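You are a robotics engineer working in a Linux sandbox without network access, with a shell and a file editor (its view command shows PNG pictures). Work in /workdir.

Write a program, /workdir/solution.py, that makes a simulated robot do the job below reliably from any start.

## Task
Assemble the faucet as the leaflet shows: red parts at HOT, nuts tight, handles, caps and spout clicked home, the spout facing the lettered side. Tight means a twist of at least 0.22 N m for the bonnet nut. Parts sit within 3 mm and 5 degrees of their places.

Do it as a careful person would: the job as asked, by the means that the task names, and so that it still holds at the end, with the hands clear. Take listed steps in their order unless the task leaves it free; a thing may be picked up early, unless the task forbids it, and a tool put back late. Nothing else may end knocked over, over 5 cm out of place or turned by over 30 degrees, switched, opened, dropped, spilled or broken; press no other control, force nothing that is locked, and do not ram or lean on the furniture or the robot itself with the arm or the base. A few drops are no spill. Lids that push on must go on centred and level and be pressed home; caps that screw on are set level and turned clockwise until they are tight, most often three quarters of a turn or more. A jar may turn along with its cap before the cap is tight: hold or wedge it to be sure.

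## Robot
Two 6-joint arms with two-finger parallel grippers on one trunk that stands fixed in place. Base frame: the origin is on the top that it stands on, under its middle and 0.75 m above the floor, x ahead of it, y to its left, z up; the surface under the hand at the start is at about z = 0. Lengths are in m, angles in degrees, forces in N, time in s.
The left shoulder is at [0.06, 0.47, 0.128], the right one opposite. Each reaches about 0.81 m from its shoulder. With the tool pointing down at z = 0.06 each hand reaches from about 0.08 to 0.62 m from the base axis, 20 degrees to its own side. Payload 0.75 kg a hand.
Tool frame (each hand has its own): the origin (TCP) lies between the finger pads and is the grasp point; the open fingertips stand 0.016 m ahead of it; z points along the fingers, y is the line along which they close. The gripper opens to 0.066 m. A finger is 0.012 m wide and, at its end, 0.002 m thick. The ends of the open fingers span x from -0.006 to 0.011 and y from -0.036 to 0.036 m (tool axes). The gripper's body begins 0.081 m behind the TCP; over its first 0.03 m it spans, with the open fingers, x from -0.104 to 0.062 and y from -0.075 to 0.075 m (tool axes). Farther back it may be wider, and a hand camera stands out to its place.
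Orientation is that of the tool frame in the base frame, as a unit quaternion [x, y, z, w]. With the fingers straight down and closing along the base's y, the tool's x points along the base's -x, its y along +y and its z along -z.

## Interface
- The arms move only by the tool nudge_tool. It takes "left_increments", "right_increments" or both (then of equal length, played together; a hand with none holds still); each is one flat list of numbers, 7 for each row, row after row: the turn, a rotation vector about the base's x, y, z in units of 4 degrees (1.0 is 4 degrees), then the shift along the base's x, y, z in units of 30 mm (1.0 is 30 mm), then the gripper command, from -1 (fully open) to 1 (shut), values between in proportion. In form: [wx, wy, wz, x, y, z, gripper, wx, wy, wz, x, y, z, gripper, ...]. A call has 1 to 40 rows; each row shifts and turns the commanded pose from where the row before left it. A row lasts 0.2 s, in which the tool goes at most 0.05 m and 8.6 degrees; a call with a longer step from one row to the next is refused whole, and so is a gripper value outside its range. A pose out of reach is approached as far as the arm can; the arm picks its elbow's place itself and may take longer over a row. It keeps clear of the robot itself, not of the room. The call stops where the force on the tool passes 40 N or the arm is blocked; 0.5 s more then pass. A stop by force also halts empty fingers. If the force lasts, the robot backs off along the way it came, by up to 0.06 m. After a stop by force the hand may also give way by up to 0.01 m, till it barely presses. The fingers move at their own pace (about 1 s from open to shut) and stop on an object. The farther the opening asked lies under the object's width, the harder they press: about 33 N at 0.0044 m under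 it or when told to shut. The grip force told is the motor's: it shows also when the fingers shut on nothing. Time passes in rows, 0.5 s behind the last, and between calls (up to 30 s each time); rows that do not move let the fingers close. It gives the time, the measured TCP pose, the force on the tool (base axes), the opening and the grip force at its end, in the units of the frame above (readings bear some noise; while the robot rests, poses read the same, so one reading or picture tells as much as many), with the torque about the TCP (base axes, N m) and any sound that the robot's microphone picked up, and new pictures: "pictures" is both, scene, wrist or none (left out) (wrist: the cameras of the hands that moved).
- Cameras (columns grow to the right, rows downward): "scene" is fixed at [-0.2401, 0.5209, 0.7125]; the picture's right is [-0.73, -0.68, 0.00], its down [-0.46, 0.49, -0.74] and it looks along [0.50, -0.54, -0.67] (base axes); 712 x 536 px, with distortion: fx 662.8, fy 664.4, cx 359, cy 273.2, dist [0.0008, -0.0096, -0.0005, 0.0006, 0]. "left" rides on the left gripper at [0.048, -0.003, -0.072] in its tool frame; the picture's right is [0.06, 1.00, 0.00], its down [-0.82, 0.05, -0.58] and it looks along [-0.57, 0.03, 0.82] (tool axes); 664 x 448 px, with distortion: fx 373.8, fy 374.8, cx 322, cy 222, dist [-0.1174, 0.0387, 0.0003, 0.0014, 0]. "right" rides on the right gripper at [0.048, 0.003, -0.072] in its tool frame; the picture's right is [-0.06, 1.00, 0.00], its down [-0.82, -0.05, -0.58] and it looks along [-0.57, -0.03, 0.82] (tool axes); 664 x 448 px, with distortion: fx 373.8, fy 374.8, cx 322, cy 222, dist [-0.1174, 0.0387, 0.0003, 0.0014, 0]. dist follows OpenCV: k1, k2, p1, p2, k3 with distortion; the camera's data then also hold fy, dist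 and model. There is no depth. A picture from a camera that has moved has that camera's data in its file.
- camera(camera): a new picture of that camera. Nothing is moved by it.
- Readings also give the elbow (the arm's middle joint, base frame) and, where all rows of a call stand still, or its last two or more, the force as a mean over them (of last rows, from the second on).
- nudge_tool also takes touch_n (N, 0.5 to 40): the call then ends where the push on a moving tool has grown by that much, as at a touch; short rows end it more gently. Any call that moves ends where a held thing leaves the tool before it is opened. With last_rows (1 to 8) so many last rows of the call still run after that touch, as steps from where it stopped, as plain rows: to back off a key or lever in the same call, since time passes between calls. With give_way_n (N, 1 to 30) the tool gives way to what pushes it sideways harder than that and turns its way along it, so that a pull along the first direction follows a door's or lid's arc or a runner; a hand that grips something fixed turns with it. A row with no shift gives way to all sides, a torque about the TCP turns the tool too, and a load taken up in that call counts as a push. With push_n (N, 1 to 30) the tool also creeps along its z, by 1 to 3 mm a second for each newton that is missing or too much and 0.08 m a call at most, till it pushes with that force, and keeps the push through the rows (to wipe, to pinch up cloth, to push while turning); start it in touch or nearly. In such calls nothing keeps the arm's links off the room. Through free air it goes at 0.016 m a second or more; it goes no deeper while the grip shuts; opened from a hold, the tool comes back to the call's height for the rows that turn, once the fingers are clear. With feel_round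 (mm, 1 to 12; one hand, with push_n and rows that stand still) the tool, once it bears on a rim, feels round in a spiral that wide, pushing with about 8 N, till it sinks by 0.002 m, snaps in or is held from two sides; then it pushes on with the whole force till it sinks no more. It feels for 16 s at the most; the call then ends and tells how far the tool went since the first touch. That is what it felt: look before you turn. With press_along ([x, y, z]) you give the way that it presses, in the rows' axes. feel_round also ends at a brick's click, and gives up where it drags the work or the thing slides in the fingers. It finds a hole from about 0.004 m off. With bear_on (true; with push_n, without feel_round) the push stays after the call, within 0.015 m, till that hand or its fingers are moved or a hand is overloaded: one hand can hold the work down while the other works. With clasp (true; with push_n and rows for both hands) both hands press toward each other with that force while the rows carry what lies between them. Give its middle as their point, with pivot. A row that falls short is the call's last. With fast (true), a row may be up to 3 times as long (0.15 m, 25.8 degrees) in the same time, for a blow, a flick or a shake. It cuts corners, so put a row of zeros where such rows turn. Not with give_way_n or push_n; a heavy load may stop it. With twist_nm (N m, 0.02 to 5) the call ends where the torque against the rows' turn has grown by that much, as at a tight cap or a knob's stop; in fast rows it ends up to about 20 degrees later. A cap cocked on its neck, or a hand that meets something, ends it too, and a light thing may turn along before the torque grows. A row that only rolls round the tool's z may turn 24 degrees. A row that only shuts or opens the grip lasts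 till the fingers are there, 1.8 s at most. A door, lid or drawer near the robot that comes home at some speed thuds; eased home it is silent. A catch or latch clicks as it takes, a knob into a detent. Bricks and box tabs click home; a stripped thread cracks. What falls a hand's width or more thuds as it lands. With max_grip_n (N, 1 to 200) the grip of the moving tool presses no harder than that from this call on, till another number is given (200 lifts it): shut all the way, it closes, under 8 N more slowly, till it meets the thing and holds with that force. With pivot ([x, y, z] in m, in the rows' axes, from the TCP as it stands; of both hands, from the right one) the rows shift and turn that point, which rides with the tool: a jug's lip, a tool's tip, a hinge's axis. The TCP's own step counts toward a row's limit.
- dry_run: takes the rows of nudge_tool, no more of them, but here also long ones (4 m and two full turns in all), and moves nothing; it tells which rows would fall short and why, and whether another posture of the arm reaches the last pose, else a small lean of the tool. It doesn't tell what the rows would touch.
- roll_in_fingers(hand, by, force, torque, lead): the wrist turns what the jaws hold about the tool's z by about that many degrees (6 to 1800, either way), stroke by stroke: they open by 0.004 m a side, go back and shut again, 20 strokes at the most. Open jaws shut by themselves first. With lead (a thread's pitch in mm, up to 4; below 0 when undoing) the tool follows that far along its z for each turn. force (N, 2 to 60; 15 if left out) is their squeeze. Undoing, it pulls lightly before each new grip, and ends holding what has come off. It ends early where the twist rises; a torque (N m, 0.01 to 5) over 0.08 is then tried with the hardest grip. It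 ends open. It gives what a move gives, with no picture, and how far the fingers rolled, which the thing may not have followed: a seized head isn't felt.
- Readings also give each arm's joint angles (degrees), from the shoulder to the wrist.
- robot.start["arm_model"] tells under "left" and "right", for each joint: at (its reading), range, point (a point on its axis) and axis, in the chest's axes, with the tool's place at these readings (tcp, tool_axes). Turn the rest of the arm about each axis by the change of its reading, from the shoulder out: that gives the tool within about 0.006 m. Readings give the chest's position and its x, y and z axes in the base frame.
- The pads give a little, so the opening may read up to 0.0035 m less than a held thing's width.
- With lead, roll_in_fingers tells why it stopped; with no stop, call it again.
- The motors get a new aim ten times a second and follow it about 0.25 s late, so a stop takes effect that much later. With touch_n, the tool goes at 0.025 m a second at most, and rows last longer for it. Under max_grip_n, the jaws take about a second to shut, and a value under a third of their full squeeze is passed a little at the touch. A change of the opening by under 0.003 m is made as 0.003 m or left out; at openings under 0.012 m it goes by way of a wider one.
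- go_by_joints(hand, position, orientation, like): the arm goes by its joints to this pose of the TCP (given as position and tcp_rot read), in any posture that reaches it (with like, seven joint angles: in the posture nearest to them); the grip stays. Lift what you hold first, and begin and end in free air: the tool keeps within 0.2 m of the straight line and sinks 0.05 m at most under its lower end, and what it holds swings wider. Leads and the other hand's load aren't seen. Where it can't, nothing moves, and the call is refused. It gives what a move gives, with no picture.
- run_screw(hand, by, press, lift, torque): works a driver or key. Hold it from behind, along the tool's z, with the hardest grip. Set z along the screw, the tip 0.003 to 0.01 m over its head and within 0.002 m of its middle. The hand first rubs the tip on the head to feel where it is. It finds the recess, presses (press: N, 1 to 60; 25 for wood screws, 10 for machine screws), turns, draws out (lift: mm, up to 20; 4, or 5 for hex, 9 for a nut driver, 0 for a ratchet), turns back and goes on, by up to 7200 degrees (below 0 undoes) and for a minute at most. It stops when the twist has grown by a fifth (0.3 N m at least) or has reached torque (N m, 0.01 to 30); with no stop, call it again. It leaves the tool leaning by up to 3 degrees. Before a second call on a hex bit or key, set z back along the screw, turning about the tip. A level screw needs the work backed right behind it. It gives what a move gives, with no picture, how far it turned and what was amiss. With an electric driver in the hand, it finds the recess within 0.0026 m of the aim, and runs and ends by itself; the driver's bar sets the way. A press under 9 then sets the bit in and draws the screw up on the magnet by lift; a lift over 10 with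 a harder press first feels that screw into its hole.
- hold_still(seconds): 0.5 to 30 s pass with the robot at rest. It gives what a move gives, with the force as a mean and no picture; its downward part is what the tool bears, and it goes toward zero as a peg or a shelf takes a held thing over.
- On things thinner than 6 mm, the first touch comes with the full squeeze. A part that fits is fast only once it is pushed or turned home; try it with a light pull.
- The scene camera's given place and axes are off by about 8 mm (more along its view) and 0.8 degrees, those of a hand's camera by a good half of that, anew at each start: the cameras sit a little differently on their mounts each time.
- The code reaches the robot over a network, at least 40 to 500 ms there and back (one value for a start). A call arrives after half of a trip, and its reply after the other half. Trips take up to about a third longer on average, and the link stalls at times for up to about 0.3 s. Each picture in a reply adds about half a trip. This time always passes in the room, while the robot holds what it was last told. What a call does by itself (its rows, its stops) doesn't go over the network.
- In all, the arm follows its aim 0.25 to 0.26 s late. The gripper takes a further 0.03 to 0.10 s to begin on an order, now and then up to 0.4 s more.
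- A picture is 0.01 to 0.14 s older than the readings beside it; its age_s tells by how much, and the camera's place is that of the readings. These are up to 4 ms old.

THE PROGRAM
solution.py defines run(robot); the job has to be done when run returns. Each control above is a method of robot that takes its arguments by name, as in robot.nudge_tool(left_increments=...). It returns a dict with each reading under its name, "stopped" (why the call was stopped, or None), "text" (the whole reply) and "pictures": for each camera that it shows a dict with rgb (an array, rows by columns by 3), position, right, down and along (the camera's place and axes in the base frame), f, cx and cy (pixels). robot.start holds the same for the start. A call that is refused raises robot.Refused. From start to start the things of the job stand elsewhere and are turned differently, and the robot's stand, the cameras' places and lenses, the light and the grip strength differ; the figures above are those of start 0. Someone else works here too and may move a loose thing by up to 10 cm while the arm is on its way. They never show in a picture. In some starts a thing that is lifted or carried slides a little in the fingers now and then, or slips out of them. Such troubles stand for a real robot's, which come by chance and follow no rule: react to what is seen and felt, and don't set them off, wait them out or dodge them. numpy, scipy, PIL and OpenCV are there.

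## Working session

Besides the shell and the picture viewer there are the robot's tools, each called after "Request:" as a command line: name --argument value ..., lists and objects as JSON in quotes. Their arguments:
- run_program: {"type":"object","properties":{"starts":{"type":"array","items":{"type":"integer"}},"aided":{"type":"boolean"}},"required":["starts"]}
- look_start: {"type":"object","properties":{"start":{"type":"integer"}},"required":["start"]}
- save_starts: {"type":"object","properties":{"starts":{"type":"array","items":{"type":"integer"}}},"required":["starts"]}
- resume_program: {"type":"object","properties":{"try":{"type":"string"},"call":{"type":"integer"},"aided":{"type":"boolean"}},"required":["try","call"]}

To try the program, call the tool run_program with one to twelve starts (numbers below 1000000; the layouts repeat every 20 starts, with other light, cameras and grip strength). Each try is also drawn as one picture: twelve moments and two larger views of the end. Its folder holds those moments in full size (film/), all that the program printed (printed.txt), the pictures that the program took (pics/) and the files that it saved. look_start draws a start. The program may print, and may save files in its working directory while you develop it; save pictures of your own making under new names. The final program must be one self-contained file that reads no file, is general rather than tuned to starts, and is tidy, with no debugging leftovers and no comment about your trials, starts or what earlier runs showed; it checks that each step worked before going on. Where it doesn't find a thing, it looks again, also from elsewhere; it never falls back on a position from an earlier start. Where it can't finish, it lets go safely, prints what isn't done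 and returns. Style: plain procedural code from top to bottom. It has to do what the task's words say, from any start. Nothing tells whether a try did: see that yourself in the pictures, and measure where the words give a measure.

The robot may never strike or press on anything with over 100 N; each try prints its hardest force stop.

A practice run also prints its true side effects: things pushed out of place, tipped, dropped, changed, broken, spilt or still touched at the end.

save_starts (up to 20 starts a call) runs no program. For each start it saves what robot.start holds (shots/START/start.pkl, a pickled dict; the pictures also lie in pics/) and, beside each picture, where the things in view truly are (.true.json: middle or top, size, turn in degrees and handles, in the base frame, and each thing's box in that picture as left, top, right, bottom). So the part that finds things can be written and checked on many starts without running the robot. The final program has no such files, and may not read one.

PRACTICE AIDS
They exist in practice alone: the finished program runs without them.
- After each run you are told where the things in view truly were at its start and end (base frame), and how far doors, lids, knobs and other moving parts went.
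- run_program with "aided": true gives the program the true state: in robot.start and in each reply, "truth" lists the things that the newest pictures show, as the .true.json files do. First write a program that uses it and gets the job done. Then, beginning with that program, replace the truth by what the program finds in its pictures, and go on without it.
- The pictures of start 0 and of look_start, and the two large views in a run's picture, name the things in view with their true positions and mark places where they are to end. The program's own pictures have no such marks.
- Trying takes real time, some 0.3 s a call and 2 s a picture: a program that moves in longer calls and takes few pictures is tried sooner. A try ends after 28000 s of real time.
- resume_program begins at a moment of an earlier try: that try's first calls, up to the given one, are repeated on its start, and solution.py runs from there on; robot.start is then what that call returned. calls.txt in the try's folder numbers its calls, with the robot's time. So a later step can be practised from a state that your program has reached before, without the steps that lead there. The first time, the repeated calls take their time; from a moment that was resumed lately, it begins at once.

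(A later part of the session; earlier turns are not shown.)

```bash
cd /workdir && cat src/10_geom.py src/20_arm.py
```

```text
"""Assemble the faucet.

The arms first calibrate themselves and their cameras on the faucet body and find the parts by their outlines.
Then each part is fetched, turned over or passed to the other hand by way of the table if need be, seated,
tightened or clicked home, and checked with a camera, in the order of the leaflet.
"""

from types import SimpleNamespace

import cv2
import numpy as np
from scipy.spatial.transform import Rotation

MM = 0.001
UP = np.array([0.0, 0.0, 1.0])
HANDS = ("left", "right")
SIDE = {"left": 1, "right": -1}
S = SimpleNamespace()  # what the program knows about the robot and the work


class Trouble(Exception):
    """A step did not work; another attempt may mend it."""


class Hopeless(Trouble):
    """A step did not work, and another attempt would not help."""


# ---------------------------------------------------------------- geometry

def unit(v):
    v = np.asarray(v, float)
    return v / (np.linalg.norm(v, axis=-1, keepdims=True) + 1e-12)


def spin(axis, degrees):
    """Rotation matrix about an axis."""
    x, y, z = unit(axis)
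    k = np.array([[0, -z, y], [z, 0, -x], [-y, x, 0]])
    a = np.radians(degrees)
    return np.eye(3) + np.sin(a) * k + (1 - np.cos(a)) * k @ k


def pose(position, rotation=np.eye(3)):
    T = np.eye(4)
    T[:3, :3], T[:3, 3] = rotation, position
    return T


def inverse(T):
    return pose(-T[:3, :3].T @ T[:3, 3], T[:3, :3].T)


def apply(T, points):
    return np.asarray(points) @ T[:3, :3].T + T[:3, 3]


def shifted(T, offset):
    return pose(T[:3, 3] + offset, T[:3, :3])


def twist(x):
    """Pose from a shift and a rotation vector."""
    return pose(x[:3], Rotation.from_rotvec(x[3:]).as_matrix())


def difference(A, B):
    """Shift and rotation vector, in base axes, that lead from pose A to pose B."""
    return np.r_[B[:3, 3] - A[:3, 3], Rotation.from_matrix(B[:3, :3] @ A[:3, :3].T).as_rotvec()]


def nudged(T, x):
    """T shifted, and turned about its own origin, in base axes."""
    return pose(T[:3, 3] + x[:3], Rotation.from_rotvec(x[3:]).as_matrix() @ T[:3, :3])


def angle(a, b):
    return np.degrees(np.arccos(np.clip(unit(a) @ unit(b), -1, 1)))


def swing(a, b):
    """The smallest rotation that turns direction a into direction b."""
    axis = np.cross(a, b)
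    if np.linalg.norm(axis) < 1e-9:
        axis = np.cross(a, [0.3, 0.9, 0.1])
    return spin(axis, angle(a, b))


def heading(v):
    return np.degrees(np.arctan2(v[1], v[0]))


def wrapped(degrees, period=360.0):
    return (degrees + period / 2) % period - period / 2


def facing(yaw, pitch=0.0):
    """Tool pointing down with its camera looking along yaw; pitch raises the fingers that way."""
    return spin(UP, yaw) @ spin([0, 1, 0], 180.0 - pitch)


# ---------------------------------------------------------------- the arms

JOINTS = [0, 1, 3, 4, 5, 6]
SAG = np.radians([0, -3.15, -0.55, -7.8, -6.25, 0])  # how far each command must lead its joint, per metre of the hand's lever
DRAG = np.radians([[0.14, 0.31, 0.38, 0.1, 0.22, 0.18], [0, 1.85, 0, 0, 0, 0]])  # the same for friction: fixed and per metre
EFFORT = np.radians([0.7, 0.6, 0.8, 1.5, 1.2, 1.5]) ** -2  # reluctance to use each joint for a fine correction
STIFFNESS = np.array([160.0, 300.0, 340.0, 54.0, 140.0, 50.0])  # N m per radian
LIMITS = np.radians([[-60, 75.5], [-100, 69], [20, 174], [-102, 102], [13, 123], [-170, 170]])
CRANK = np.arctan2(0.0595, 0.3)  # the elbow's offset from the upper arm's line
OPEN = 0.066


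def load_arm(start, hand):
    """Joint axes, limits and camera mount of one arm, with an empty calibration."""
    model, chest = start["arm_model"][hand], np.array(start["chest position"])
    axes = unit(np.array(model["axis"])[JOINTS])
    tool = Rotation.from_matrix(np.array(model["tool_axes"]).T).as_matrix()
    cross = np.array([[[0, -z, y], [z, 0, -x], [-y, x, 0]] for x, y, z in axes])
    picture = start["pictures"][hand]
    camera = np.array([picture["right"], picture["down"], picture["along"]]).T
    arm = SimpleNamespace(
        zero=np.radians(model["at"])[JOINTS], limits=np.radians(model["range"])[JOINTS],
        points=np.array(model["point"])[JOINTS] + chest, axes=axes, cross=cross, square=cross @ cross,
        tool=pose(np.array(model["tcp"]) + chest, tool), error=np.zeros(12), lead=np.zeros(6),
        opening=OPEN, held=None, grip=np.eye(4), first_grip=np.eye(4))
    arm.q = arm.zero.copy()
    arm.mount = inverse(arm.tool) @ pose(picture["position"], Rotation.from_matrix(camera).as_matrix())
    return arm


def forward(hand, q):
    """Tool pose at joint angles q, and a point on and the direction of each joint's axis."""
    arm = S.arm[hand]
    a = (q - arm.zero)[:, None, None]
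    turns = np.eye(3) + np.sin(a) * arm.cross + (1 - np.cos(a)) * arm.square
    R, t = np.eye(3), np.zeros(3)
    points, axes = np.empty((6, 3)), np.empty((6, 3))
    for i in range(6):
        points[i], axes[i] = R @ arm.points[i] + t, R @ arm.axes[i]
        R = R @ turns[i]
        t = points[i] - R @ arm.points[i]
    return pose(t, R) @ arm.tool, points, axes


def jacobian(T, points, axes):
    return np.r_[np.cross(axes, T[:3, 3] - points).T, axes.T]


def tool_pose(hand, q=None):
    """Where the tool truly is when the joints read q."""
    arm = S.arm[hand]
    return forward(hand, (arm.q if q is None else q) + arm.error[:6])[0]


def camera_mount(hand):
    arm = S.arm[hand]
    return arm.mount @ twist(arm.error[6:])


def solve_arm(hand, T, near):
    """Joint readings near the given ones that truly put the tool at T; None if there are none."""
    arm = S.arm[hand]
    q = near + arm.error[:6]
    for _ in range(25):
        F, points, axes = forward(hand, q)
        miss = difference(F, T)
        if np.abs(miss).max() < 2e-5:
            q = q - arm.error[:6]
            inside = (q > arm.limits[:, 0] + 0.05) & (q < arm.limits[:, 1] - 0.05)
            return q if inside.all() and q[2] > np.radians(20) else None
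        J = jacobian(F, points, axes)
        step = np.linalg.solve(J.T @ J + 1e-5 * np.eye(6), J.T @ miss)
        q = q + step * min(1.0, 0.5 / np.abs(step).max())
    return None


def postures(hand, poses):
    """For a stack of tool poses: joint readings with the elbow up, which of them the arm can take, elbows and wrists."""
    arm = S.arm[hand]
    shoulder, sense = arm.points[1], arm.axes[0, 2]
    upper, fore, tool = np.linalg.norm(np.diff([shoulder, arm.points[2], arm.points[4], arm.tool[:3, 3]], axis=0), axis=1)
    wrist = poses[:, :3, 3] - tool * poses[:, :3, 2]
    x, y, z = (wrist - shoulder).T
    bearing, slope, span = np.arctan2(y, x), np.arctan2(np.hypot(x, y), z), np.sqrt(x * x + y * y + z * z)
    first = slope - np.arccos(np.clip((upper ** 2 + span ** 2 - fore ** 2) / (2 * upper * span), -1, 1))
    second = slope + np.arccos(np.clip((fore ** 2 + span ** 2 - upper ** 2) / (2 * fore * span), -1, 1))
    elbow = shoulder + upper * np.c_[np.sin(first) * np.cos(bearing), np.sin(first) * np.sin(bearing), np.cos(first)]
    M = Rotation.from_euler("ZY", np.c_[bearing, second]).as_matrix().transpose(0, 2, 1) @ poses[:, :3, :3]
    q = np.c_[sense * bearing, first - CRANK, second - first + CRANK, sense * np.arctan2(M[:, 1, 2], M[:, 0, 2]),
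              np.arccos(np.clip(M[:, 2, 2], -1, 1)), sense * np.arctan2(M[:, 2, 1], -M[:, 2, 0])] - arm.error[:6]
    return q, (span < 0.598) & (q > LIMITS[:, 0]).all(1) & (q < LIMITS[:, 1]).all(1), elbow, wrist


def posture(hand, T):
    """Joint readings for one tool pose; None if it is out of reach."""
    q, possible = postures(hand, T[None])[:2]
    return q[0] if possible[0] else None


def take_readings(reply):
    """Refine each arm's rounded joint angles with its finer position reading."""
    S.reply = reply
    for hand, arm in S.arm.items():
        q = np.radians(reply[hand + "_joint angles"])[JOINTS]
        T = pose(reply[hand + "_position"], Rotation.from_quat(reply[hand + "_tcp_rot"]).as_matrix())
        F, points, axes = forward(hand, q)
        J, weight = jacobian(F, points, axes), np.array([30.0, 30.0, 30.0, 0.7, 0.7, 0.7])
        arm.q = q + np.linalg.solve(J.T * weight @ J + np.eye(6), J.T * weight @ difference(F, T))
        arm.width = reply[hand + "_grip_width"]


def leads(hand, q):
    """How far each joint's command must lead it to bear the arm's weight, and how much more to overcome friction."""
    T, joints, axes = forward(hand, q)
    lever = (np.cross(UP, apply(T, -0.12 * UP) - joints) * axes).sum(1)
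    return SAG * lever, DRAG[0] + DRAG[1] * np.abs(lever)


def grip_value(hand):
    return float(np.clip(1 - 2 * S.arm[hand].opening / OPEN, -1, 1))


def send(hand, commands, **options):
    """Run joint commands as rows; the arm's lead keeps account of how far its command lies ahead of it."""
    arm = S.arm[hand]
    command = arm.q + arm.lead
    commands = [q for a, b in zip([command] + commands, commands) for q in swept(hand, a, b, 1.4)]
    for first in range(0, len(commands), 40):
        rows = []
        for goal in commands[first:first + 40]:
            step = difference(forward(hand, command)[0], forward(hand, goal)[0])
            rows += [*(np.degrees(step[3:]) / 4), *(step[:3] / 0.03), grip_value(hand)]
            command = goal
        reply = S.robot.nudge_tool(**{hand + "_increments": [float(x) for x in rows]}, **options)
        take_readings(reply)
        if "out of reach" in reply["text"] and not reply["stopped"]:
            reply["stopped"] = "out of reach"
        arm.lead = leads(hand, arm.q)[0] if reply["stopped"] else command - arm.q
        if "pop" in str(reply.get("heard")):
            note_pop(hand)
        if reply["stopped"]:
            break
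    check_grip(hand)
    return reply


def note_pop(hand):
    """A pop means that the clicked part nearest to the fingers has come out again."""
    clicked = [part for part in S.parts if part.clicked]
    if clicked:
        part = min(clicked, key=lambda part: (part.hand != hand, np.linalg.norm(middle(part) - tool_pose(hand)[:3, 3])))
        part.clicked = part.done = False


def check_grip(hand):
    """Notice when a part has slipped out of the fingers."""
    arm = S.arm[hand]
    part = arm.held
    if part is not None and (arm.width < 3 * MM or "left the" in (S.reply["stopped"] or "")):
        part.pose, arm.held = tool_pose(hand) @ arm.grip, None
        forget(part)
        raise Trouble("the %s slipped out of the fingers" % name_of(part))


def play(hand, path, contact=False, **options):
    """Follow a path of joint readings, each command leading its joint against weight and friction."""
    arm = S.arm[hand]
    q, commands = arm.q, []
    sag, drag = leads(hand, q)
    slack = np.clip(arm.lead - sag, -drag, drag)
    if np.abs(arm.lead - sag - slack).max() > np.radians(0.5):
        commands = swept(hand, q + arm.lead, q + sag + slack)
    for goal in path:
        sag, drag = leads(hand, goal)
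        slack, q = np.clip(slack + 8 * (goal - q), -drag, drag), goal
        commands.append(goal + sag + slack)
    reply = send(hand, commands, **options)
    if reply["stopped"] and not contact:
        raise Trouble("the %s arm was stopped" % hand)
    if not reply["stopped"] and np.linalg.norm(reply[hand + "_contact_force"]) < 6.5:
        arm.lead = sag + slack
    return reply


def stay(hand, rows=1, **options):
    """Keep the arm's command as it is."""
    arm = S.arm[hand]
    return send(hand, [arm.q + arm.lead] * rows, **options)


def felt(hand):
    """The force with which the tool presses down."""
    return S.reply.get(hand + "_mean force", S.reply[hand + "_contact_force"])[2]


def press_lead(hand):
    """How far each joint's command must lead it for each newton with which the tool presses down."""
    arm = S.arm[hand]
    return -jacobian(*forward(hand, arm.q + arm.error[:6]))[2] / STIFFNESS


def relax(hand, spares=(0.8, 1.1, 1.4)):
    """Take the load off the arm where it stands, backing off by these shares of its friction."""
    arm = S.arm[hand]
    for spare in spares:
        sag, drag = leads(hand, arm.q)
        send(hand, swept(hand, arm.q + arm.lead, arm.q + sag - spare * drag * [0, 1, 1, 0, 0, 0]))
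        if felt(hand) < 4:
            return


def straight(hand, A, B, near, step=0.02, turn=5.0):
    """Joint readings along the straight line from pose A to pose B; None if it leaves the reach."""
    d = difference(A, B)
    count = int(max(1, np.ceil(np.linalg.norm(d[:3]) / step), np.ceil(np.degrees(np.linalg.norm(d[3:])) / turn)))
    path = []
    for k in range(1, count + 1):
        near = solve_arm(hand, nudged(A, d * k / count), near)
        if near is None:
            return None
        path.append(near)
    return path


def swept(hand, start, goal, stride=1.0):
    """Joint readings evenly spaced from start to goal, each within a row of the one before."""
    poses = [forward(hand, q)[0] for q in np.linspace(start, goal, 7)]
    steps = np.array([difference(A, B) for A, B in zip(poses, poses[1:])])
    rows = 6 * max(np.linalg.norm(steps[:, :3], axis=1).max() / 0.03, np.linalg.norm(steps[:, 3:], axis=1).max() / 0.1)
    return list(np.linspace(start, goal, int(rows / stride) + 2)[1:])


def glide(hand, T, step=0.02, turn=5.0, **options):
    """Move the tool in a straight line to T."""
    path = straight(hand, tool_pose(hand), T, S.arm[hand].q, step, turn)
    if path is None:
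        raise Trouble("a place is out of the %s arm's reach" % hand)
    return play(hand, path, **options)


def settle(hand, T, within=0.7 * MM, height=1.5 * MM, point=np.zeros(3), tries=10):
    """Correct the pose, sparing the stiff joints, until this point of the tool lies where T puts it; False if something is met."""
    arm = S.arm[hand]
    for _ in range(tries):
        now, joints, axes = forward(hand, arm.q + arm.error[:6])
        miss = difference(now @ pose(point), T @ pose(point))
        if np.hypot(*miss[:2]) < within and abs(miss[2]) < height and np.linalg.norm(miss[3:]) < np.radians(1.2):
            break
        scale = 1 / np.array([within, within, 1.5 * height, 0.025, 0.025, 0.025])
        J, miss = jacobian(now @ pose(point), joints, axes) * scale[:, None], miss * scale
        change = np.zeros(6)
        for moving in (slice(None), None):
            if moving is None:
                moving = np.abs(change) > np.radians(0.05)
            A, change = J[:, moving], np.zeros(6)
            change[moving] = np.linalg.solve(A.T @ A + np.diag(EFFORT[moving]), A.T @ miss)
        play(hand, swept(hand, arm.q, arm.q + change))
        if felt(hand) > 6:
            relax(hand)
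            return False
    return True


def creep(hand, T, point=np.zeros(3), stage=0.008):
    """Go straight to T in short stages, each aimed anew; False if something is met."""
    way = apply(T, point) - apply(tool_pose(hand), point)
    for share in np.linspace(1, 0, int(np.linalg.norm(way) / stage) + 2)[1:]:
        glide(hand, shifted(T, -share * way))
        if felt(hand) > 6 or not settle(hand, shifted(T, -share * way), 1.0 * MM, 4 * MM, point, 2):
            relax(hand)
            return False
    return True


def set_fingers(hand, opening, **options):
    """Open or shut the fingers with the arm at rest."""
    arm = S.arm[hand]
    arm.opening = opening
    return stay(hand, 3, **options)
```

```bash
cd /workdir && cat src/30_see.py src/40_body.py
```

```text
# ---------------------------------------------------------------- pictures and edges

ANY = (0.0, 0.0, 0.0)  # an edge whose colours on either side are not known
FINGER = np.array([[-1.39, -0.07, 16.36], [6.0, -0.07, 16.35], [-25.48, 6.73, -50.05],
                   [8.54, 1.85, 16.0], [16.06, 18.78, -21.79]]) * MM


def project(view, points):
    """Pixels at which the view's camera sees points of the base frame."""
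    X = (np.asarray(points) - view.camera[:3, 3]) @ view.camera[:3, :3]
    depth = np.maximum(X[..., 2], 1e-3)
    x, y = X[..., 0] / depth, X[..., 1] / depth
    k1, k2, p1, p2, k3 = view.dist
    r = np.minimum(x * x + y * y, 2.0)
    gain = 1 + r * (k1 + r * (k2 + r * k3))
    x, y = x * gain + 2 * p1 * x * y + p2 * (r + 2 * x * x), y * gain + p1 * (r + 2 * y * y) + 2 * p2 * x * y
    return np.stack([view.K[0, 0] * x + view.K[0, 2], view.K[1, 1] * y + view.K[1, 2]], -1)


def on_level(view, pixels, z):
    """Where the rays through these pixels meet the level z."""
    flat = cv2.undistortPointsIter(np.asarray(pixels, float).reshape(-1, 1, 2), view.K, view.dist,
                                   None, None, (3, 20, 1e-7)).reshape(-1, 2)
    rays = np.c_[flat, np.ones(len(flat))] @ view.camera[:3, :3].T
    return view.camera[:3, 3] + rays * ((z - view.camera[2, 3]) / np.minimum(rays[:, 2], -1e-3))[:, None]


def sample(image, pixels):
    grid = pixels.reshape(len(pixels), -1, 2).astype(np.float32)
    values = cv2.remap(image, grid[..., 0], grid[..., 1], cv2.INTER_LINEAR, borderMode=cv2.BORDER_REPLICATE)
    return values.reshape(pixels.shape[:-1] + image.shape[2:])


def in_sight(view, pixels):
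    """Which pixels lie in the picture and are not covered by the fingers or what they hold."""
    rows, columns = view.covered.shape
    u = np.clip(np.rint(pixels[..., 0]).astype(int), 0, columns - 1)
    v = np.clip(np.rint(pixels[..., 1]).astype(int), 0, rows - 1)
    return view.covered[v, u] == 0


def place_camera(view):
    """Set the view's camera pose and the fingers' outline from the present calibration."""
    view.tool = tool_pose(view.hand, view.q)
    view.camera = view.tool @ camera_mount(view.hand)
    view.covered = np.full(view.lab.shape[:2], 255, np.uint8)
    view.covered[4:-4, 4:-4] = 0
    tip, corner, inner, outer_tip, outer = FINGER
    beyond = outer + 0.45 * (outer - outer_tip)
    outline = np.array([inner + 0.3 * (inner - tip), tip, corner, outer_tip, beyond,
                        [0.021, 0.06, -0.043], [0.0, 0.06, -0.075]])
    dense = np.concatenate([np.linspace(a, b, 12) for a, b in zip(outline, np.roll(outline, -1, 0))])
    for side in (1, -1):
        pixels = project(view, apply(view.tool, (dense + [0, view.width / 2, 0]) * [1, side, 1]))
        polygon = [np.rint(np.clip(pixels, -2000, 2000)).astype(np.int32)]
        cv2.fillPoly(view.covered, polygon, 255)
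        cv2.polylines(view.covered, polygon, True, 255, 7)
    return view


def plain_view(picture, **more):
    """A picture in Lab colours, with its lens."""
    smooth = cv2.GaussianBlur(picture["rgb"].astype(np.float32) / 255, (0, 0), 0.8)
    K = np.array([[picture["f"], 0, picture["cx"]], [0, picture["fy"], picture["cy"]], [0, 0, 1]])
    return SimpleNamespace(K=K, dist=np.array(picture["dist"], float), lab=cv2.cvtColor(smooth, cv2.COLOR_RGB2Lab), **more)


def make_view(hand, picture):
    arm = S.arm[hand]
    return place_camera(plain_view(picture, hand=hand, q=arm.q.copy(), width=arm.width))


def look(hand):
    """A new picture from a hand's camera, taken at rest."""
    reply = stay(hand, pictures="wrist")
    pictures = reply["pictures"] if hand in reply["pictures"] else S.robot.camera(camera=hand)["pictures"]
    return make_view(hand, pictures[hand])


def line_edge(a, b, count, outward, colour):
    """Rows of [point, tangent, outward direction, change of Lab colour going outward] along a line."""
    a, b = np.array(a, float), np.array(b, float)
    points = a + ((np.arange(count) + 0.5) / count)[:, None] * (b - a)
    return np.c_[points, np.tile([*unit(b - a), *outward, *colour], (count, 1))]


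def ring_edge(centre, radius, count, colour):
    """The same round a level circle."""
    a = np.arange(count) * 2 * np.pi / count
    out = np.c_[np.cos(a), np.sin(a), 0 * a]
    return np.c_[centre + radius * out, -out[:, 1], out[:, 0], 0 * a, out, np.tile(colour, (count, 1))]


def carried(T, edges):
    R = T[:3, :3].T
    return np.c_[apply(T, edges[:, :3]), edges[:, 3:6] @ R, edges[:, 6:9] @ R, edges[:, 9:]]


def edge_pixels(view, edges):
    """Pixels of edge points and their outward normals in the picture."""
    pixels = project(view, edges[:, :3])
    along = unit(project(view, edges[:, :3] + 1e-4 * edges[:, 3:6]) - pixels)
    normals = np.c_[-along[:, 1], along[:, 0]]
    outward = project(view, edges[:, :3] + 1e-4 * edges[:, 6:9]) - pixels
    return pixels, normals * np.where((outward * normals).sum(1) < 0, -1, 1)[:, None]


def match_edges(view, edges, reach, masked=True):
    """Look for each edge point along its normal, up to reach pixels away."""
    pixels, normals = edge_pixels(view, edges)
    rows, columns = view.covered.shape
    inside = (pixels > 4).all(1) & (pixels < [columns - 5, rows - 5]).all(1)
    seen = in_sight(view, pixels) if masked else inside
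    edges, pixels, normals = edges[seen], pixels[seen], normals[seen]
    if len(edges) == 0:
        return SimpleNamespace(points=np.zeros((0, 3)), pixels=pixels, normals=normals, weight=np.zeros(0), tried=0)
    s = np.arange(-reach - 1, reach + 1.01, 0.5)
    along = np.c_[-normals[:, 1], normals[:, 0]]
    grid = (pixels[:, None, None] + s[None, :, None, None] * normals[:, None, None]
            + np.array([-1.0, 0.0, 1.0])[None, None, :, None] * along[:, None, None])
    profile = sample(view.lab, grid).mean(2)
    change, s = profile[:, 2:] - profile[:, :-2], s[1:-1]
    colour = edges[:, None, 9:]
    strength = np.where(colour.any(2), (change * colour).sum(2), np.linalg.norm(change, axis=2))
    a, b, c = strength[:, :-2], strength[:, 1:-1], strength[:, 2:]
    merit = np.where((b >= a) & (b >= c), np.sqrt(np.maximum(b, 0)), 0) * np.exp(-0.7 * (s[1:-1] / reach) ** 2)
    k, i = merit.argmax(1), np.arange(len(edges))
    a, b, c = a[i, k], b[i, k], c[i, k]
    offset = s[k + 1] + 0.25 * (a - c) / np.minimum(a - 2 * b + c, -1e-6)
    found = pixels + np.clip(offset, -reach, reach)[:, None] * normals
    good = (merit[i, k] > 0) & (b > 1.2) & (in_sight(view, found) | (not masked))
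    return SimpleNamespace(points=edges[good, :3], pixels=found[good], normals=normals[good],
                           weight=np.minimum(b[good] / 4, 1.0), tried=len(edges))


def misfit(view, match, points, scale):
    """Distances in pixels of points from their edges, the gradients of these, and robust weights."""
    pixels = project(view, points)
    residual = ((pixels - match.pixels) * match.normals).sum(1)
    moved = project(view, points[None] + 1e-5 * np.eye(3)[:, None])
    gradient = ((moved - pixels) * match.normals).sum(2).T / 1e-5
    return residual, gradient, match.weight / (1 + (residual / scale) ** 2)


# ---------------------------------------------------------------- the faucet body and the calibration

BLOCK = np.array([55.0, 140.0, 41.8]) * MM  # half width, half length, height
PLATE = 56.5 * MM
BOSS = {"hot": np.array([0, 101.7, 75.7]) * MM, "middle": np.array([0, 0, 80.0]) * MM,
        "cold": np.array([0, -101.7, 75.7]) * MM}  # the middle of each mouth, in the body's frame
LABEL = np.array([[-51.0, 71.6], [-31.8, 71.6], [-31.8, 131.8], [-51.0, 131.8]]) * MM
ARM_DOUBT = np.r_[np.radians([1.5, 0.8, 0.8, 4.0, 2.0, 2.0]), [4 * MM] * 3, np.radians([0.45] * 3)]


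def turned_to(eye, edge, side):
    """The points of an edge whose outer side is turned to the eye (1) or away from it (-1)."""
    return edge[side * (unit(eye - edge[:, :3]) * edge[:, 6:9]).sum(1) > 0.03]


def landmarks(eye):
    """Edges of the labels, the open bosses and the parts fixed on the others, and the eye, in the body's frame."""
    edges = []
    for side, colour in ((1, (0, -0.8, 0.6)), (-1, (0, 0, 1))):
        corners = np.c_[LABEL * [1, side], [BLOCK[2]] * 4]
        for a, b in zip(corners, np.roll(corners, -1, 0)):
            count = int(np.linalg.norm(b - a) / (3.5 * MM))
            edges.append(line_edge(a, b, count, unit(a + b - 2 * corners.mean(0)), colour))
    for name, mouth in BOSS.items():
        outer, bore, lip, depth = np.array((13.93, 9.3, 10.43, 1.4) if name == "middle" else (14.35, 10.39, 11.35, 1.2)) * MM
        stack = sorted((part for part in S.parts if part.boss == name and part.kind != "sleeve"), key=lambda part: SEAT[part.kind])
        if not stack:
            edges += [turned_to(eye, ring_edge(mouth, outer, 32, (0, 0, -1)), -1),
                      turned_to(eye, ring_edge(mouth - depth * UP, bore, 32, (0.7, 0, 0.7)), -1),
                      turned_to(eye, ring_edge(mouth, lip, 32, (0.7, 0, 0.7)), 1)]
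        covers = [SEAT[part.kind] + STACKS[part.kind][-1][2] for part in stack if part.kind in ("nut", "bell")]
        for part in [part for part in stack if part.kind in ("valve", "handle", "cap", "spout")][-1:]:
            if part.done and part.kind != "spout":
                T = inverse(S.body) @ seat_pose(part.kind, name)
                own = carried(T, part_edges(part.kind, part.colour, apply(inverse(T), eye)))
                edges.append(own[(own[:, 2] > max([76.5, *covers]) * MM) & (np.linalg.norm(own[:, :2] - mouth[:2], axis=1) < 0.011)])
    return np.concatenate(edges)


def body_edges(eye):
    """Edges of the body that show from this point, both in the body's frame."""
    edges = []
    for side in (1, -1):
        x, y, z = (BLOCK - 0.5 * MM) * [side, side, 1]
        edges += [line_edge((x, -0.13, z), (x, 0.13, z), 40, (side, 0, 0), (0.8, -0.6, 0)),
                  line_edge((-0.048, y, z), (0.048, y, z), 16, (0, side, 0), (0.8, -0.6, 0)),
                  line_edge((side * 0.0275, -0.075, PLATE), (side * 0.0275, 0.075, PLATE), 30, (side, 0, 0), (0, 0.7, 0.7))]
    return np.r_[landmarks(eye), turned_to(eye, np.concatenate(edges), -1)]


def match_body(view, body, reach):
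    """Body edges found in the view, with their points in the body's frame."""
    edges = body_edges(apply(inverse(body), view.camera[:3, 3]))
    match = match_edges(view, carried(body, edges), reach)
    match.points = apply(inverse(body), match.points)
    return match


def match_fingers(view, reach):
    """Finger edges found in the view, with their points in the tool's frame."""
    edges = []
    for side in (1, -1):
        tip, corner, inner, outer_tip, outer = (FINGER + [0, view.width / 2, 0]) * [1, side, 1]
        edges += [line_edge(tip + 0.15 * (corner - tip), corner + 0.15 * (tip - corner), 8, (0, -side, 0), (1, 0, 0)),
                  line_edge(tip + 0.05 * (inner - tip), inner, 24, (0, -side, 0), (1, 0, 0)),
                  line_edge(outer_tip + 0.05 * (outer - outer_tip), outer, 24, (0.8, 0.6 * side, 0.3), (1, 0, 0))]
    match = match_edges(view, carried(view.tool, np.concatenate(edges)), reach, masked=False)
    match.points = apply(inverse(view.tool), match.points)
    return match


def label_guess(view):
    """A rough pose of the body from the HOT and COLD labels in a view; None if neither shows whole."""
    a, b = view.lab[..., 1], view.lab[..., 2]
    found = []
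    for side, mask in ((1, (a > 26) & (a > 1.15 * b)), (-1, b < -14)):
        mask = cv2.morphologyEx(mask.astype(np.uint8), cv2.MORPH_CLOSE, np.ones((3, 3), np.uint8))
        for contour in cv2.findContours(mask, cv2.RETR_EXTERNAL, cv2.CHAIN_APPROX_NONE)[0]:
            if cv2.contourArea(contour) < 200:
                continue
            outline = (on_level(view, contour[:, 0], BLOCK[2])[:, :2] / MM).astype(np.float32)
            centre, (short, long), yaw = cv2.minAreaRect(outline)
            if short > long:
                short, long, yaw = long, short, yaw + 90
            filled = cv2.contourArea(cv2.convexHull(outline)) / (short * long + 1e-9)
            if 52 < long < 72 and 15 < short < 25 and filled > 0.88:
                found.append((side, np.array(centre) * MM, wrapped(yaw, 180)))
    if not found:
        return None
    R = spin(UP, np.median([yaw for _, _, yaw in found]))
    origins = [centre - R[:2, :2] @ (LABEL.mean(0) * [1, side]) for side, centre, _ in found]
    return pose([*np.median(origins, 0), 0.0], R)


def fit_body(view, body, reaches, doubt=(0.02, 0.02, 0.02, 0.1, 0.1, 0.1)):
    """Fit the body to one view; gives the last match, its good share and the pose."""
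    start, doubt = body, np.array(doubt)
    for reach in reaches:
        match = match_body(view, body, reach)
        for _ in range(4):
            points = apply(body, match.points)
            r, g, w = misfit(view, match, points, max(0.6, reach / 5))
            J = np.c_[g, np.cross(points - body[:3, 3], g)]
            step = np.linalg.solve(J.T * w @ J + np.diag(doubt ** -2), J.T * w @ r + difference(start, body) / doubt ** 2)
            body = nudged(body, -step)
    return match, (np.abs(r) < 1.0).sum() / max(match.tried, 1), body


def adjust():
    """Solve for joint offsets, camera mounts and the body's place from all edges matched so far."""
    for scale in (30, 10, 4, 2, 1, 0.7, 0.7):
        H, g = np.zeros((27, 27)), np.zeros(27)
        for k, hand in enumerate(HANDS):
            own = slice(12 * k, 12 * k + 12)
            H[own, own] += np.diag(ARM_DOUBT ** -2)
            g[own] += S.arm[hand].error / ARM_DOUBT ** 2
        H[24:, 24:] += np.eye(3)
        for view in S.calibration:
            first = 12 * HANDS.index(view.hand)
            tool, joints, axes = forward(view.hand, view.q + S.arm[view.hand].error[:6])
            view.camera = tool @ camera_mount(view.hand)
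            for match, frame in ((view.body, S.body), (view.fingers, tool)):
                if match is None:
                    continue
                points = apply(frame, match.points)
                r, d, w = misfit(view, match, points, scale)
                J = np.zeros((len(r), 27))
                lever = np.cross(points - view.camera[:3, 3], d)
                J[:, first + 6:first + 12] = -np.c_[d @ view.camera[:3, :3], lever @ view.camera[:3, :3]]
                if frame is S.body:
                    J[:, first:first + 6] = -(np.cross(axes[:, None], points[None] - joints[:, None]) * d).sum(2).T
                    J[:, 24:] = np.c_[d[:, :2], np.cross(points - frame[:3, 3], d)[:, 2]]
                H += 0.2 * J.T * w @ J
                g += 0.2 * J.T * w @ r
        step = -np.linalg.solve(H, g)
        for k, hand in enumerate(HANDS):
            S.arm[hand].error += step[12 * k:12 * k + 12]
        S.body = nudged(S.body, np.r_[step[24:26], 0, 0, 0, step[26]])


def calibrate_fingers(view):
    """Place the hand's camera on its mount from the outline of the empty fingers."""
    view.body = None
    S.calibration.append(view)
    for reach in (45, 30, 15, 8, 4):
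        view.fingers = match_fingers(view, reach)
        adjust()
        place_camera(view)


def calibrate_body(view):
    """Add a view of the body to the calibration if its edges can be matched."""
    guesses = [guess for guess in (label_guess(view), S.body if S.body_seen else None) if guess is not None]
    fits = [fit_body(view, guess, (14, 10, 7, 5, 3, 3)) + (guess,) for guess in guesses]
    if not fits:
        return False
    match, share, _, guess = max(fits, key=lambda fit: fit[1])
    if share < 0.6 or len(match.points) < 70:
        return False
    if not S.body_seen:
        S.body, S.body_seen = guess, True
    view.body, view.fingers = match, match_fingers(view, 4)
    S.calibration.append(view)
    adjust()
    return True


def refine_calibration():
    """Match all calibration views anew from the joint solution and solve again."""
    for reach in (5, 3):
        for view in S.calibration:
            place_camera(view)
            view.fingers = match_fingers(view, reach)
            if view.body is not None:
                view.body = match_body(view, S.body, reach)
        adjust()
```

```bash
cd /workdir && cat src/45_parts.py src/50_paths.py src/55_calib.py
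```

```text
# ---------------------------------------------------------------- the parts

# A part's frame has its origin in the middle of its foot and z along its axis. Sizes are in mm.
TINT = {"red": (0, -0.95, -0.25), "blue": (0.1, 0, 1), "brass": (0, 0, -1), "chrome": ANY}
KNOB = [(4, 10), (3.7, 17), (6.1, 23.6), (5.9, 25.8), (2.9, 27.8)]
KNOB_HEIGHT = 12.3
SHAPES = {  # turned pieces: material, then (radius, height) from the foot up; a third number marks a crease
    "valve": [("paint", [(8.9, 0), (9.9, 0.9), (9.9, 21.8), (6.7, 21.8), (6.7, 35.8), (5.9, 36.6)]),
              ("brass", [(3.7, 36.6), (3.7, 53.1), (3.1, 53.8)])],
    "nut": [("brass", [(18.7, 0), (18.7, 15.3), (18.2, 16, 1)])],
    "bell": [("chrome", [(24.75, 0), (24.75, 2), (23.75, 3.5), (23.55, 23), (22.45, 26.8), (13.05, 35, 1)])],
    "sleeve": [("chrome", [(21.4, 0), (21.5, 3, 1), (20.2, 4), (20.2, 23, 1), (19.5, 24)])],
    "handle": [("chrome", [(10.6, 0), (10, 6), (10.2, 20.4, 1)]), ("brass", [(4.3, 20.4), (4.55, 25.2), (4, 26)])],
    "cap": [("paint", [(10.3, 0), (10.2, 10.6), (7.9, 12.4), (4, 13.7)])],
    "spout": [("chrome", [(18, 21.5), (18, 27, 1), (14, 31, 1), (8, 31), (8, 131)])]}
HOLES = {"nut": [(7.3, 16), (14.5, 0)], "bell": [(7.6, 35), (22, 0)], "sleeve": [(14.3, 24), (14.5, 0)],
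         "cap": [(5.6, 0)]}  # radius and height of the dark openings
STACKS = {"valve": [(10, 0, 22), (6.7, 22, 37), (4, 37, 54)], "nut": [(19, 0, 16)], "bell": [(24.5, 0, 35)],
          "sleeve": [(21, 0, 24)], "handle": [(28, 0, 18.5), (5, 18.5, 26)], "cap": [(10.5, 0, 14)], "spout": [(18, 0, 31)]}
SPOUT = [50.0, 131.0, 119.0, 8.0]
AERATOR = [(10.5, 103.5), (10.5, 119.5)]


def spout_line():
    bend, top, outlet, _ = SPOUT
    a = np.radians(np.arange(0, 181, 15))
    return np.r_[[[0, 0, 0]], np.c_[bend - bend * np.cos(a), 0 * a, top + bend * np.sin(a)], [[2 * bend, 0, outlet]]] * MM


def new_part(kind, T, colour=None):
    return SimpleNamespace(kind=kind, colour=colour, pose=T, boss=None, hand=None, strayed=False, clicked=False, done=False)


def turned(T, material, profile, ends=True):
    """A solid of revolution about the z of pose T, with sample points on its rims and flanks."""
    rz = np.array([vertex[:2] for vertex in profile], float) * MM
    along = unit(np.diff(np.r_[[[0, rz[0, 1]]], rz, [[0, rz[-1, 1]]]], axis=0))
    normals = np.c_[along[:, 1], -along[:, 0]]
    rims, flanks = [np.zeros((0, 11))], [np.zeros((0, 5))]
    for i, (r, z) in enumerate(rz):
        (r1, z1), (r2, z2) = normals[i], normals[i + 1]
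        if r1 * z2 - z1 * r2 > 0 and ends:
            a = np.linspace(0, 2 * np.pi, int(10 + 1.7 * r / MM), endpoint=False)
            rims.append(np.c_[np.cos(a), np.sin(a), np.tile([r, z, r1, z1, r2, z2, len(profile[i]) > 2, i, 0], (len(a), 1))])
        if i and z - rz[i - 1, 1] > 1.5 * MM:
            count = int(np.ceil(np.linalg.norm(rz[i] - rz[i - 1]) / (3.5 * MM)))
            share = (np.arange(count)[:, None] + 0.5) / count
            flanks.append(np.c_[rz[i - 1] + share * (rz[i] - rz[i - 1]), np.tile(normals[i], (count, 1)), i - 1 + share])
    return SimpleNamespace(pose=T, back=inverse(T), material=material, rz=rz,
                           rims=np.concatenate(rims), flanks=np.concatenate(flanks))


def build_shapes():
    """The turned pieces of each kind of part."""
    shapes = {kind: [turned(np.eye(4), *piece) for piece in pieces] for kind, pieces in SHAPES.items()}
    for yaw in range(0, 360, 90):
        T = pose(KNOB_HEIGHT * MM * UP, spin(UP, yaw) @ spin([0, 1, 0], 90))
        shapes["handle"].append(turned(T, "chrome", KNOB))
    shapes["spout"].append(turned(pose([2 * SPOUT[0] * MM, 0, 0]), "chrome", AERATOR))
    line = spout_line()[1:]
    for a, b in zip(line, line[1:]):
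        profile = [(SPOUT[3], 0), (SPOUT[3], np.linalg.norm(b - a) / MM)]
        shapes["spout"].append(turned(pose(a, swing(UP, b - a)), "chrome", profile, ends=False))
    return shapes


def piece_edges(piece, eye, colour):
    """Outline and creases of a turned piece as seen from the eye, all in the piece's frame."""
    c, s, r, z, r1, z1, r2, z2, crease = piece.rims.T[:9]
    out, up = c * eye[0] + s * eye[1] - r, eye[2] - z
    first, second = r1 * out + z1 * up > 0, r2 * out + z2 * up > 0
    rims = np.c_[r * c, r * s, z, -s, c, 0 * c, (r1 + r2) * c, (r1 + r2) * s, z1 + z2, np.outer(first != second, colour)]
    edges = [rims[(first != second) | (first & (crease > 0))]]
    r, z, nr, nz = piece.flanks.T[:4]
    cosine = (r - nz * (eye[2] - z) / nr) / (np.hypot(eye[0], eye[1]) + 1e-9)
    r, z, nr, nz, cosine = (x[np.abs(cosine) < 0.95] for x in (r, z, nr, nz, cosine))
    for side in (1, -1):
        a = np.arctan2(eye[1], eye[0]) + side * np.arccos(cosine)
        c, s = np.cos(a), np.sin(a)
        edges.append(np.c_[r * c, r * s, z, -nz * c, -nz * s, nr, nr * c, nr * s, nz, np.tile(colour, (len(r), 1))])
    return np.concatenate(edges)


def part_edges(kind, colour, eye):
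    """The edges of a part that show from the eye, both in the part's frame."""
    edges = []
    for piece in S.shapes[kind]:
        tint = TINT[colour if piece.material == "paint" else piece.material]
        edges.append(carried(piece.pose, piece_edges(piece, apply(piece.back, eye), tint)))
    for radius, height in HOLES.get(kind, []):
        if unit(eye - height * MM * UP)[2] * (1 if height else -1) > 0.2:
            edges.append(ring_edge(height * MM * UP, radius * MM, int(10 + 1.7 * radius), (0.8, 0, 0)))
    edges = np.concatenate(edges)
    rays = edges[:, None, :3] + unit(eye - edges[:, :3])[:, None] * (np.geomspace(1.5, 45, 14) * MM)[:, None]
    hidden = np.zeros(len(edges), bool)
    for piece in S.shapes[kind][:6]:
        x, y, z = apply(piece.back, rays).T
        hidden |= (np.hypot(x, y) < np.interp(z, piece.rz[:, 1], piece.rz[:, 0], 0, 0) - 0.3 * MM).any(0)
    return edges[~hidden]


def match_part(view, part, reach):
    """The part's edges found in the view, with their points in the part's frame."""
    back = inverse(part.pose)
    edges = part_edges(part.kind, part.colour, apply(back, view.camera[:3, 3]))
    match = match_edges(view, carried(part.pose, edges), reach)
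    match.points = apply(back, match.points)
    return match


def fit_part(part, views, reaches, doubt, centre=np.zeros(3)):
    """Move the part onto its edges in the views; doubt is how far this point of it may shift and turn, in base axes."""
    start, stiffness = part.pose @ pose(centre), np.asarray(doubt, float) ** -2
    for reach in reaches:
        matches = [match_part(view, part, reach) for view in views]
        for _ in range(3):
            pivot, good = part.pose @ pose(centre), 0
            H, g = np.diag(stiffness), stiffness * difference(start, pivot)
            for view, match in zip(views, matches):
                points = apply(part.pose, match.points)
                r, d, w = misfit(view, match, points, max(0.7, reach / 4))
                J = np.c_[d, np.cross(points - pivot[:3, 3], d)]
                H, g, good = H + 0.3 * J.T * w @ J, g + 0.3 * J.T * w @ r, good + (match.weight * (np.abs(r) < 1)).sum()
            part.pose = nudged(pivot, -np.linalg.solve(H, g)) @ pose(-centre)
    tried = sum(match.tried for match in matches)
    part.evidence, part.tried = good - 0.35 * tried, tried
    return good / max(tried, 1)


# ---------------------------------------------------------------- clearance and routes

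FINGER_BALLS = np.array([[-2, 1, 13, 3], [7, 1, 13, 3], [-3, 3, 4, 4], [3, 3, 4, 4], [9, 3, 4, 4], [-6, 6, -7, 7],
                         [11, 6, -7, 7], [-10, 11, -22, 10], [14, 11, -22, 10], [-13, 16, -40, 13],
                         [16, 16, -40, 13], [1, 16, -58, 18]]) * MM  # x, y beyond the pad, z, radius
PALM_BALLS = np.array([[x, y, -82, 19] for x in (-13, 9) for y in (-61, -37, -12, 12, 37, 61)]
                      + [[x, y, z, 21] for x, z in ((-97, -112), (-75, -118)) for y in (-9, 9)]
                      + [[50, 0, -78, 15], [-45, 0, -115, 24], [-12, 0, -112, 28], [0, 0, -150, 40],
                         [0, 0, -195, 38]]) * MM
ELBOW_OUT = 0.075  # how far an elbow may lean out beyond its shoulder, where a wall may be


def solid(T, half, corner=0.0):
    """A box with these half sizes whose upright corners are rounded."""
    return np.r_[T[:3, :3].ravel(), T[:3, 3], half, corner]


def rod(a, b, radius):
    a, b = np.asarray(a, float), np.asarray(b, float)
    return solid(pose((a + b) / 2, swing(UP, b - a)), [radius, radius, np.linalg.norm(b - a) / 2], radius)


def gaps(solids, balls):
    """Distance of each ball from the nearest solid."""
    R, corner = solids[:, :9].reshape(-1, 3, 3), solids[:, 15]
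    local = np.abs(balls[:, :3] @ R - solids[:, None, 9:12] @ R) - solids[:, None, 12:15]
    x, y, z = local[..., 0] + corner[:, None], local[..., 1] + corner[:, None], local[..., 2]
    flat = np.hypot(np.maximum(x, 0), np.maximum(y, 0)) + np.minimum(np.maximum(x, y), 0) - corner[:, None]
    return (np.hypot(np.maximum(flat, 0), np.maximum(z, 0)) + np.minimum(np.maximum(flat, z), 0)).min(0) - balls[:, 3]


def part_solids(part):
    solids = [rod(*apply(part.pose, np.outer([low, high], UP) * MM), radius * MM) for radius, low, high in STACKS[part.kind]]
    if part.kind == "spout":
        line = apply(part.pose, spout_line())
        solids += [rod(a, b, 11 * MM) for a, b in zip(line, line[1:])]
    return solids


def part_balls(kind):
    if kind == "spout":
        line = spout_line()
        return np.array([[*p, 0.015] for a, b in zip(line, line[1:]) for p in np.linspace(a, b, 5)])
    return np.array([[0, 0, (low + high) / 2, np.hypot(radius, (high - low) / 2)] for radius, low, high in STACKS[kind]]) * MM


def arm_solids(hand):
    arm = S.arm[hand]
    T, joints, _ = forward(hand, arm.q + arm.error[:6])
    return [rod(joints[1], joints[2], 0.05), rod(joints[2], joints[4], 0.05),
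            solid(T @ pose([-0.025, 0, -0.11]), [0.095, 0.08, 0.13], 0.04)]


def obstacles(hand=None, without=()):
    """Solids for all that stands on the table, and for the other arm if a hand is named."""
    solids = [solid(S.body @ pose(BLOCK[2] / 2 * UP), BLOCK * [1, 1, 0.5]),
              solid(S.body @ pose(PLATE / 2 * UP), [0.029, 0.132, PLATE / 2], 0.027),
              rod([0, 0, 0], [0, 0, 0.09], 0.05), rod([0, 0, 0], [0, 0, 0.6], 0.03)]
    solids += [rod(*apply(S.body, [mouth * [1, 1, 0], mouth]), 0.0145) for mouth in BOSS.values()]
    for name, arm in S.arm.items():
        foot = arm.points[0] * [1, 1, 0]
        solids.append(rod(foot, foot + 0.15 * UP, 0.108))
        if hand not in (None, name):
            solids += arm_solids(name)
    for part in S.parts:
        if part.hand is None and not any(part is other for other in without):
            solids += part_solids(part)
    return np.array(solids + S.scenery)


def hand_balls(opening):
    fingers = FINGER_BALLS + [0, opening / 2, 0, 0]
    return np.r_[fingers, fingers * [1, -1, 1, 1], PALM_BALLS]


def moved_balls(T, balls):
    return np.c_[apply(T, balls[:, :3]), balls[:, 3]]


def clearance(hand, q, solids):
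    """The least distance of the arm, and of what it holds, from the solids and the table."""
    arm = S.arm[hand]
    own = hand_balls(max(arm.width, 0.0))
    if arm.held is not None:
        own = np.r_[own, moved_balls(arm.grip, part_balls(arm.held.kind))]
    T, joints, _ = forward(hand, q + arm.error[:6])
    balls = np.r_[moved_balls(T, own), np.c_[np.linspace(joints[2], joints[4], 7), [0.045] * 7]]
    elbow = ELBOW_OUT + 0.02 - SIDE[hand] * (joints[2, 1] - joints[1, 1])
    return min(gaps(solids, balls).min(), (balls[:, 2] - balls[:, 3]).min() - 0.008, elbow)


def raised(hand, q, height, drift):
    """Joint readings with the tool lifted to this height and shifted by the drift, drawn in as far as the reach requires."""
    T = tool_pose(hand, q)
    if height < T[2, 3] + 0.01:
        return q
    T = shifted(T, [*drift, height - T[2, 3]])
    out = T[:3, 3] - 0.2 * T[:3, 2] - S.arm[hand].points[1]
    excess = np.hypot(*out[:2]) - np.sqrt(max(0.585 ** 2 - out[2] ** 2, 0.01))
    high = posture(hand, shifted(T, -max(excess, 0.0) * unit(out * [1, 1, 0])))
    return q if high is None or np.abs(high - q).max() > np.pi / 2 else high


def ways(hand, goal, drifts):
    """Paths of joint readings to the goal, each higher than the one before."""
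    start = S.arm[hand].q
    far = np.linalg.norm(tool_pose(hand)[:2, 3] - tool_pose(hand, goal)[:2, 3]) > 0.09
    for height in (0.0, 0.1, 0.14, 0.18, 0.22, 0.26, 0.3)[int(far):]:
        first, last = raised(hand, start, height, drifts[0]), raised(hand, goal, height, drifts[1])
        for stops in ([first, last], [first, rest_posture(hand), last])[:1 + (height > 0.25)]:
            legs = [swept(hand, a, b) + [b] for a, b in zip([start] + stops, stops + [goal]) if np.abs(a - b).max() > 1e-6]
            yield sum(legs, [])[:-1] or [goal]


def route(hand, goal):
    """A path to the goal that comes near things only at its ends; None if there is none."""
    solids, ends = obstacles(hand), (S.arm[hand].q, goal)
    rooms = np.array([clearance(hand, q, solids) for q in ends]) - 0.002
    points = np.array([tool_pose(hand, q)[:3, 3] for q in ends])
    for drifts in [np.zeros((2, 2)), *np.random.default_rng(0).uniform(-0.1, 0.1, (10, 2, 2))]:
        passable = []
        for path in ways(hand, goal, drifts):
            room = np.array([clearance(hand, q, solids) for q in path])
            away = np.linalg.norm(np.array([tool_pose(hand, q)[None, :3, 3] for q in path]) - points, axis=2)
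            lack = (np.minimum((rooms + 0.4 * away).min(1), 0.03) - room).max()
            if lack <= 0:
                return path
            if room.min() > min(*rooms, 0.006):
                passable.append((lack + 2e-4 * len(path), path))
        if passable:
            return min(passable, key=lambda way: way[0])[1]
    return None


def travel(hand, T):
    """Bring the tool to T through free air; an empty hand may come the last bit along its fingers."""
    for back in (0.0, 0.04, 0.02) if S.arm[hand].held is None else (0.0,):
        goal = posture(hand, backed(T, back))
        path = None if goal is None else route(hand, goal)
        if path is not None:
            play(hand, path)
            if back:
                glide(hand, T)
            return
    raise Trouble("the %s arm has no free way" % hand)


def rest_pose(hand):
    return pose([0.33, 0.35 * SIDE[hand], 0.3], facing(0))


def rest_posture(hand):
    return posture(hand, rest_pose(hand))


def park(hand):
    if np.linalg.norm(tool_pose(hand)[:3, 3] - rest_pose(hand)[:3, 3]) > 0.04:
        travel(hand, rest_pose(hand))


def view_pose(hand, target, yaw, pitch, distance, off=20.0):
    """Tool pose from which the camera sees the target that far away, off degrees from the fingers' line."""
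    R = facing(yaw, pitch)
    return pose(target - R @ (S.arm[hand].mount[:3, 3] + distance * spin([0, -1, 0], off)[:, 2]), R)


def free_posture(hand, T, solids, room=0.02):
    """Joint readings for T if the arm has that much room there, else None."""
    q = posture(hand, T)
    return q if q is not None and clearance(hand, q, solids) >= room else None


def look_at(hand, target, yaw, distance, pitch=0.0, turns=(0, 25, -25, 50, -50)):
    """A picture of the target from about this direction; None if the arm has no room for one."""
    solids = obstacles(hand)
    for turn in turns:
        for lean in (0, 10, -10, 20, -20, 30, -30, 40):
            T = view_pose(hand, target, yaw + turn, pitch + lean, distance)
            goal = free_posture(hand, T, solids, 0.015)
            if goal is not None and route(hand, goal) is not None:
                travel(hand, T)
                return look(hand)
    return None


def scene_view():
    """A picture from the fixed camera, with both arms out of its way."""
    for hand in HANDS:
        park(hand)
    picture = S.robot.camera(camera="scene")["pictures"]["scene"]
    view = plain_view(picture, camera=pose(picture["position"], np.array([picture["right"], picture["down"], picture["along"]]).T))
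    view.covered = np.pad(np.zeros(np.subtract(view.lab.shape[:2], 8)), 4, constant_values=255)
    return view


# ---------------------------------------------------------------- getting to know the robot and the table

def calibrate():
    """Find the body and work out each arm's joint offsets and camera mount from views of it."""
    for hand in HANDS:
        park(hand)
    for hand in HANDS:
        calibrate_fingers(look(hand))
        for x, y in ((0.25, 0.07), (0.33, 0.07), (0.18, 0.07), (0.25, 0.2), (0.35, 0.2)):
            T = view_pose(hand, np.array([x, y * SIDE[hand], 0.04]), 0, 0, 0.29, 14)
            if posture(hand, T) is not None:
                travel(hand, T)
                if calibrate_body(look(hand)):
                    break
        else:
            raise Trouble("the %s camera does not find the faucet body" % hand)
        S.scenery = [solid(S.body @ pose([x, y, 0.1]), half) for x, y, half in (
            (0, 0.4, [0.4, 0.2, 0.1]), (0, -0.4, [0.4, 0.2, 0.1]), (0.38, 0, [0.2, 0.4, 0.17]))]
        for yaw, pitch, distance in ((-60, -15, 0.21), (-35, 15, 0.18), (35, 15, 0.18), (60, -15, 0.21), (-140, 0, 0.2)):
            for along, lean in ((0.07, 0), (0.1, 0), (0.1, 10), (0.1, -10)):
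                T = view_pose(hand, apply(S.body, [-0.01, along * SIDE[hand], 0.05]), yaw * SIDE[hand], pitch + lean, distance)
                if free_posture(hand, T, obstacles(hand), 0.01) is not None:
                    travel(hand, T)
                    calibrate_body(look(hand))
                    break
        park(hand)
    refine_calibration()


def begin(robot):
    S.robot = robot
    S.arm = {hand: load_arm(robot.start, hand) for hand in HANDS}
    S.calibration, S.body, S.body_seen = [], pose([0.3, 0, 0]), False
    S.shapes, S.last_seen, S.phantoms, S.spoilt, S.attempt = build_shapes(), None, [], [], []
    S.parts, S.scenery = [], [solid(pose([0.5, 0, 0.1]), [0.4, 0.7, 0.1])]
    take_readings(robot.start)
    for hand in HANDS:
        S.arm[hand].lead = leads(hand, S.arm[hand].q)[0]
```

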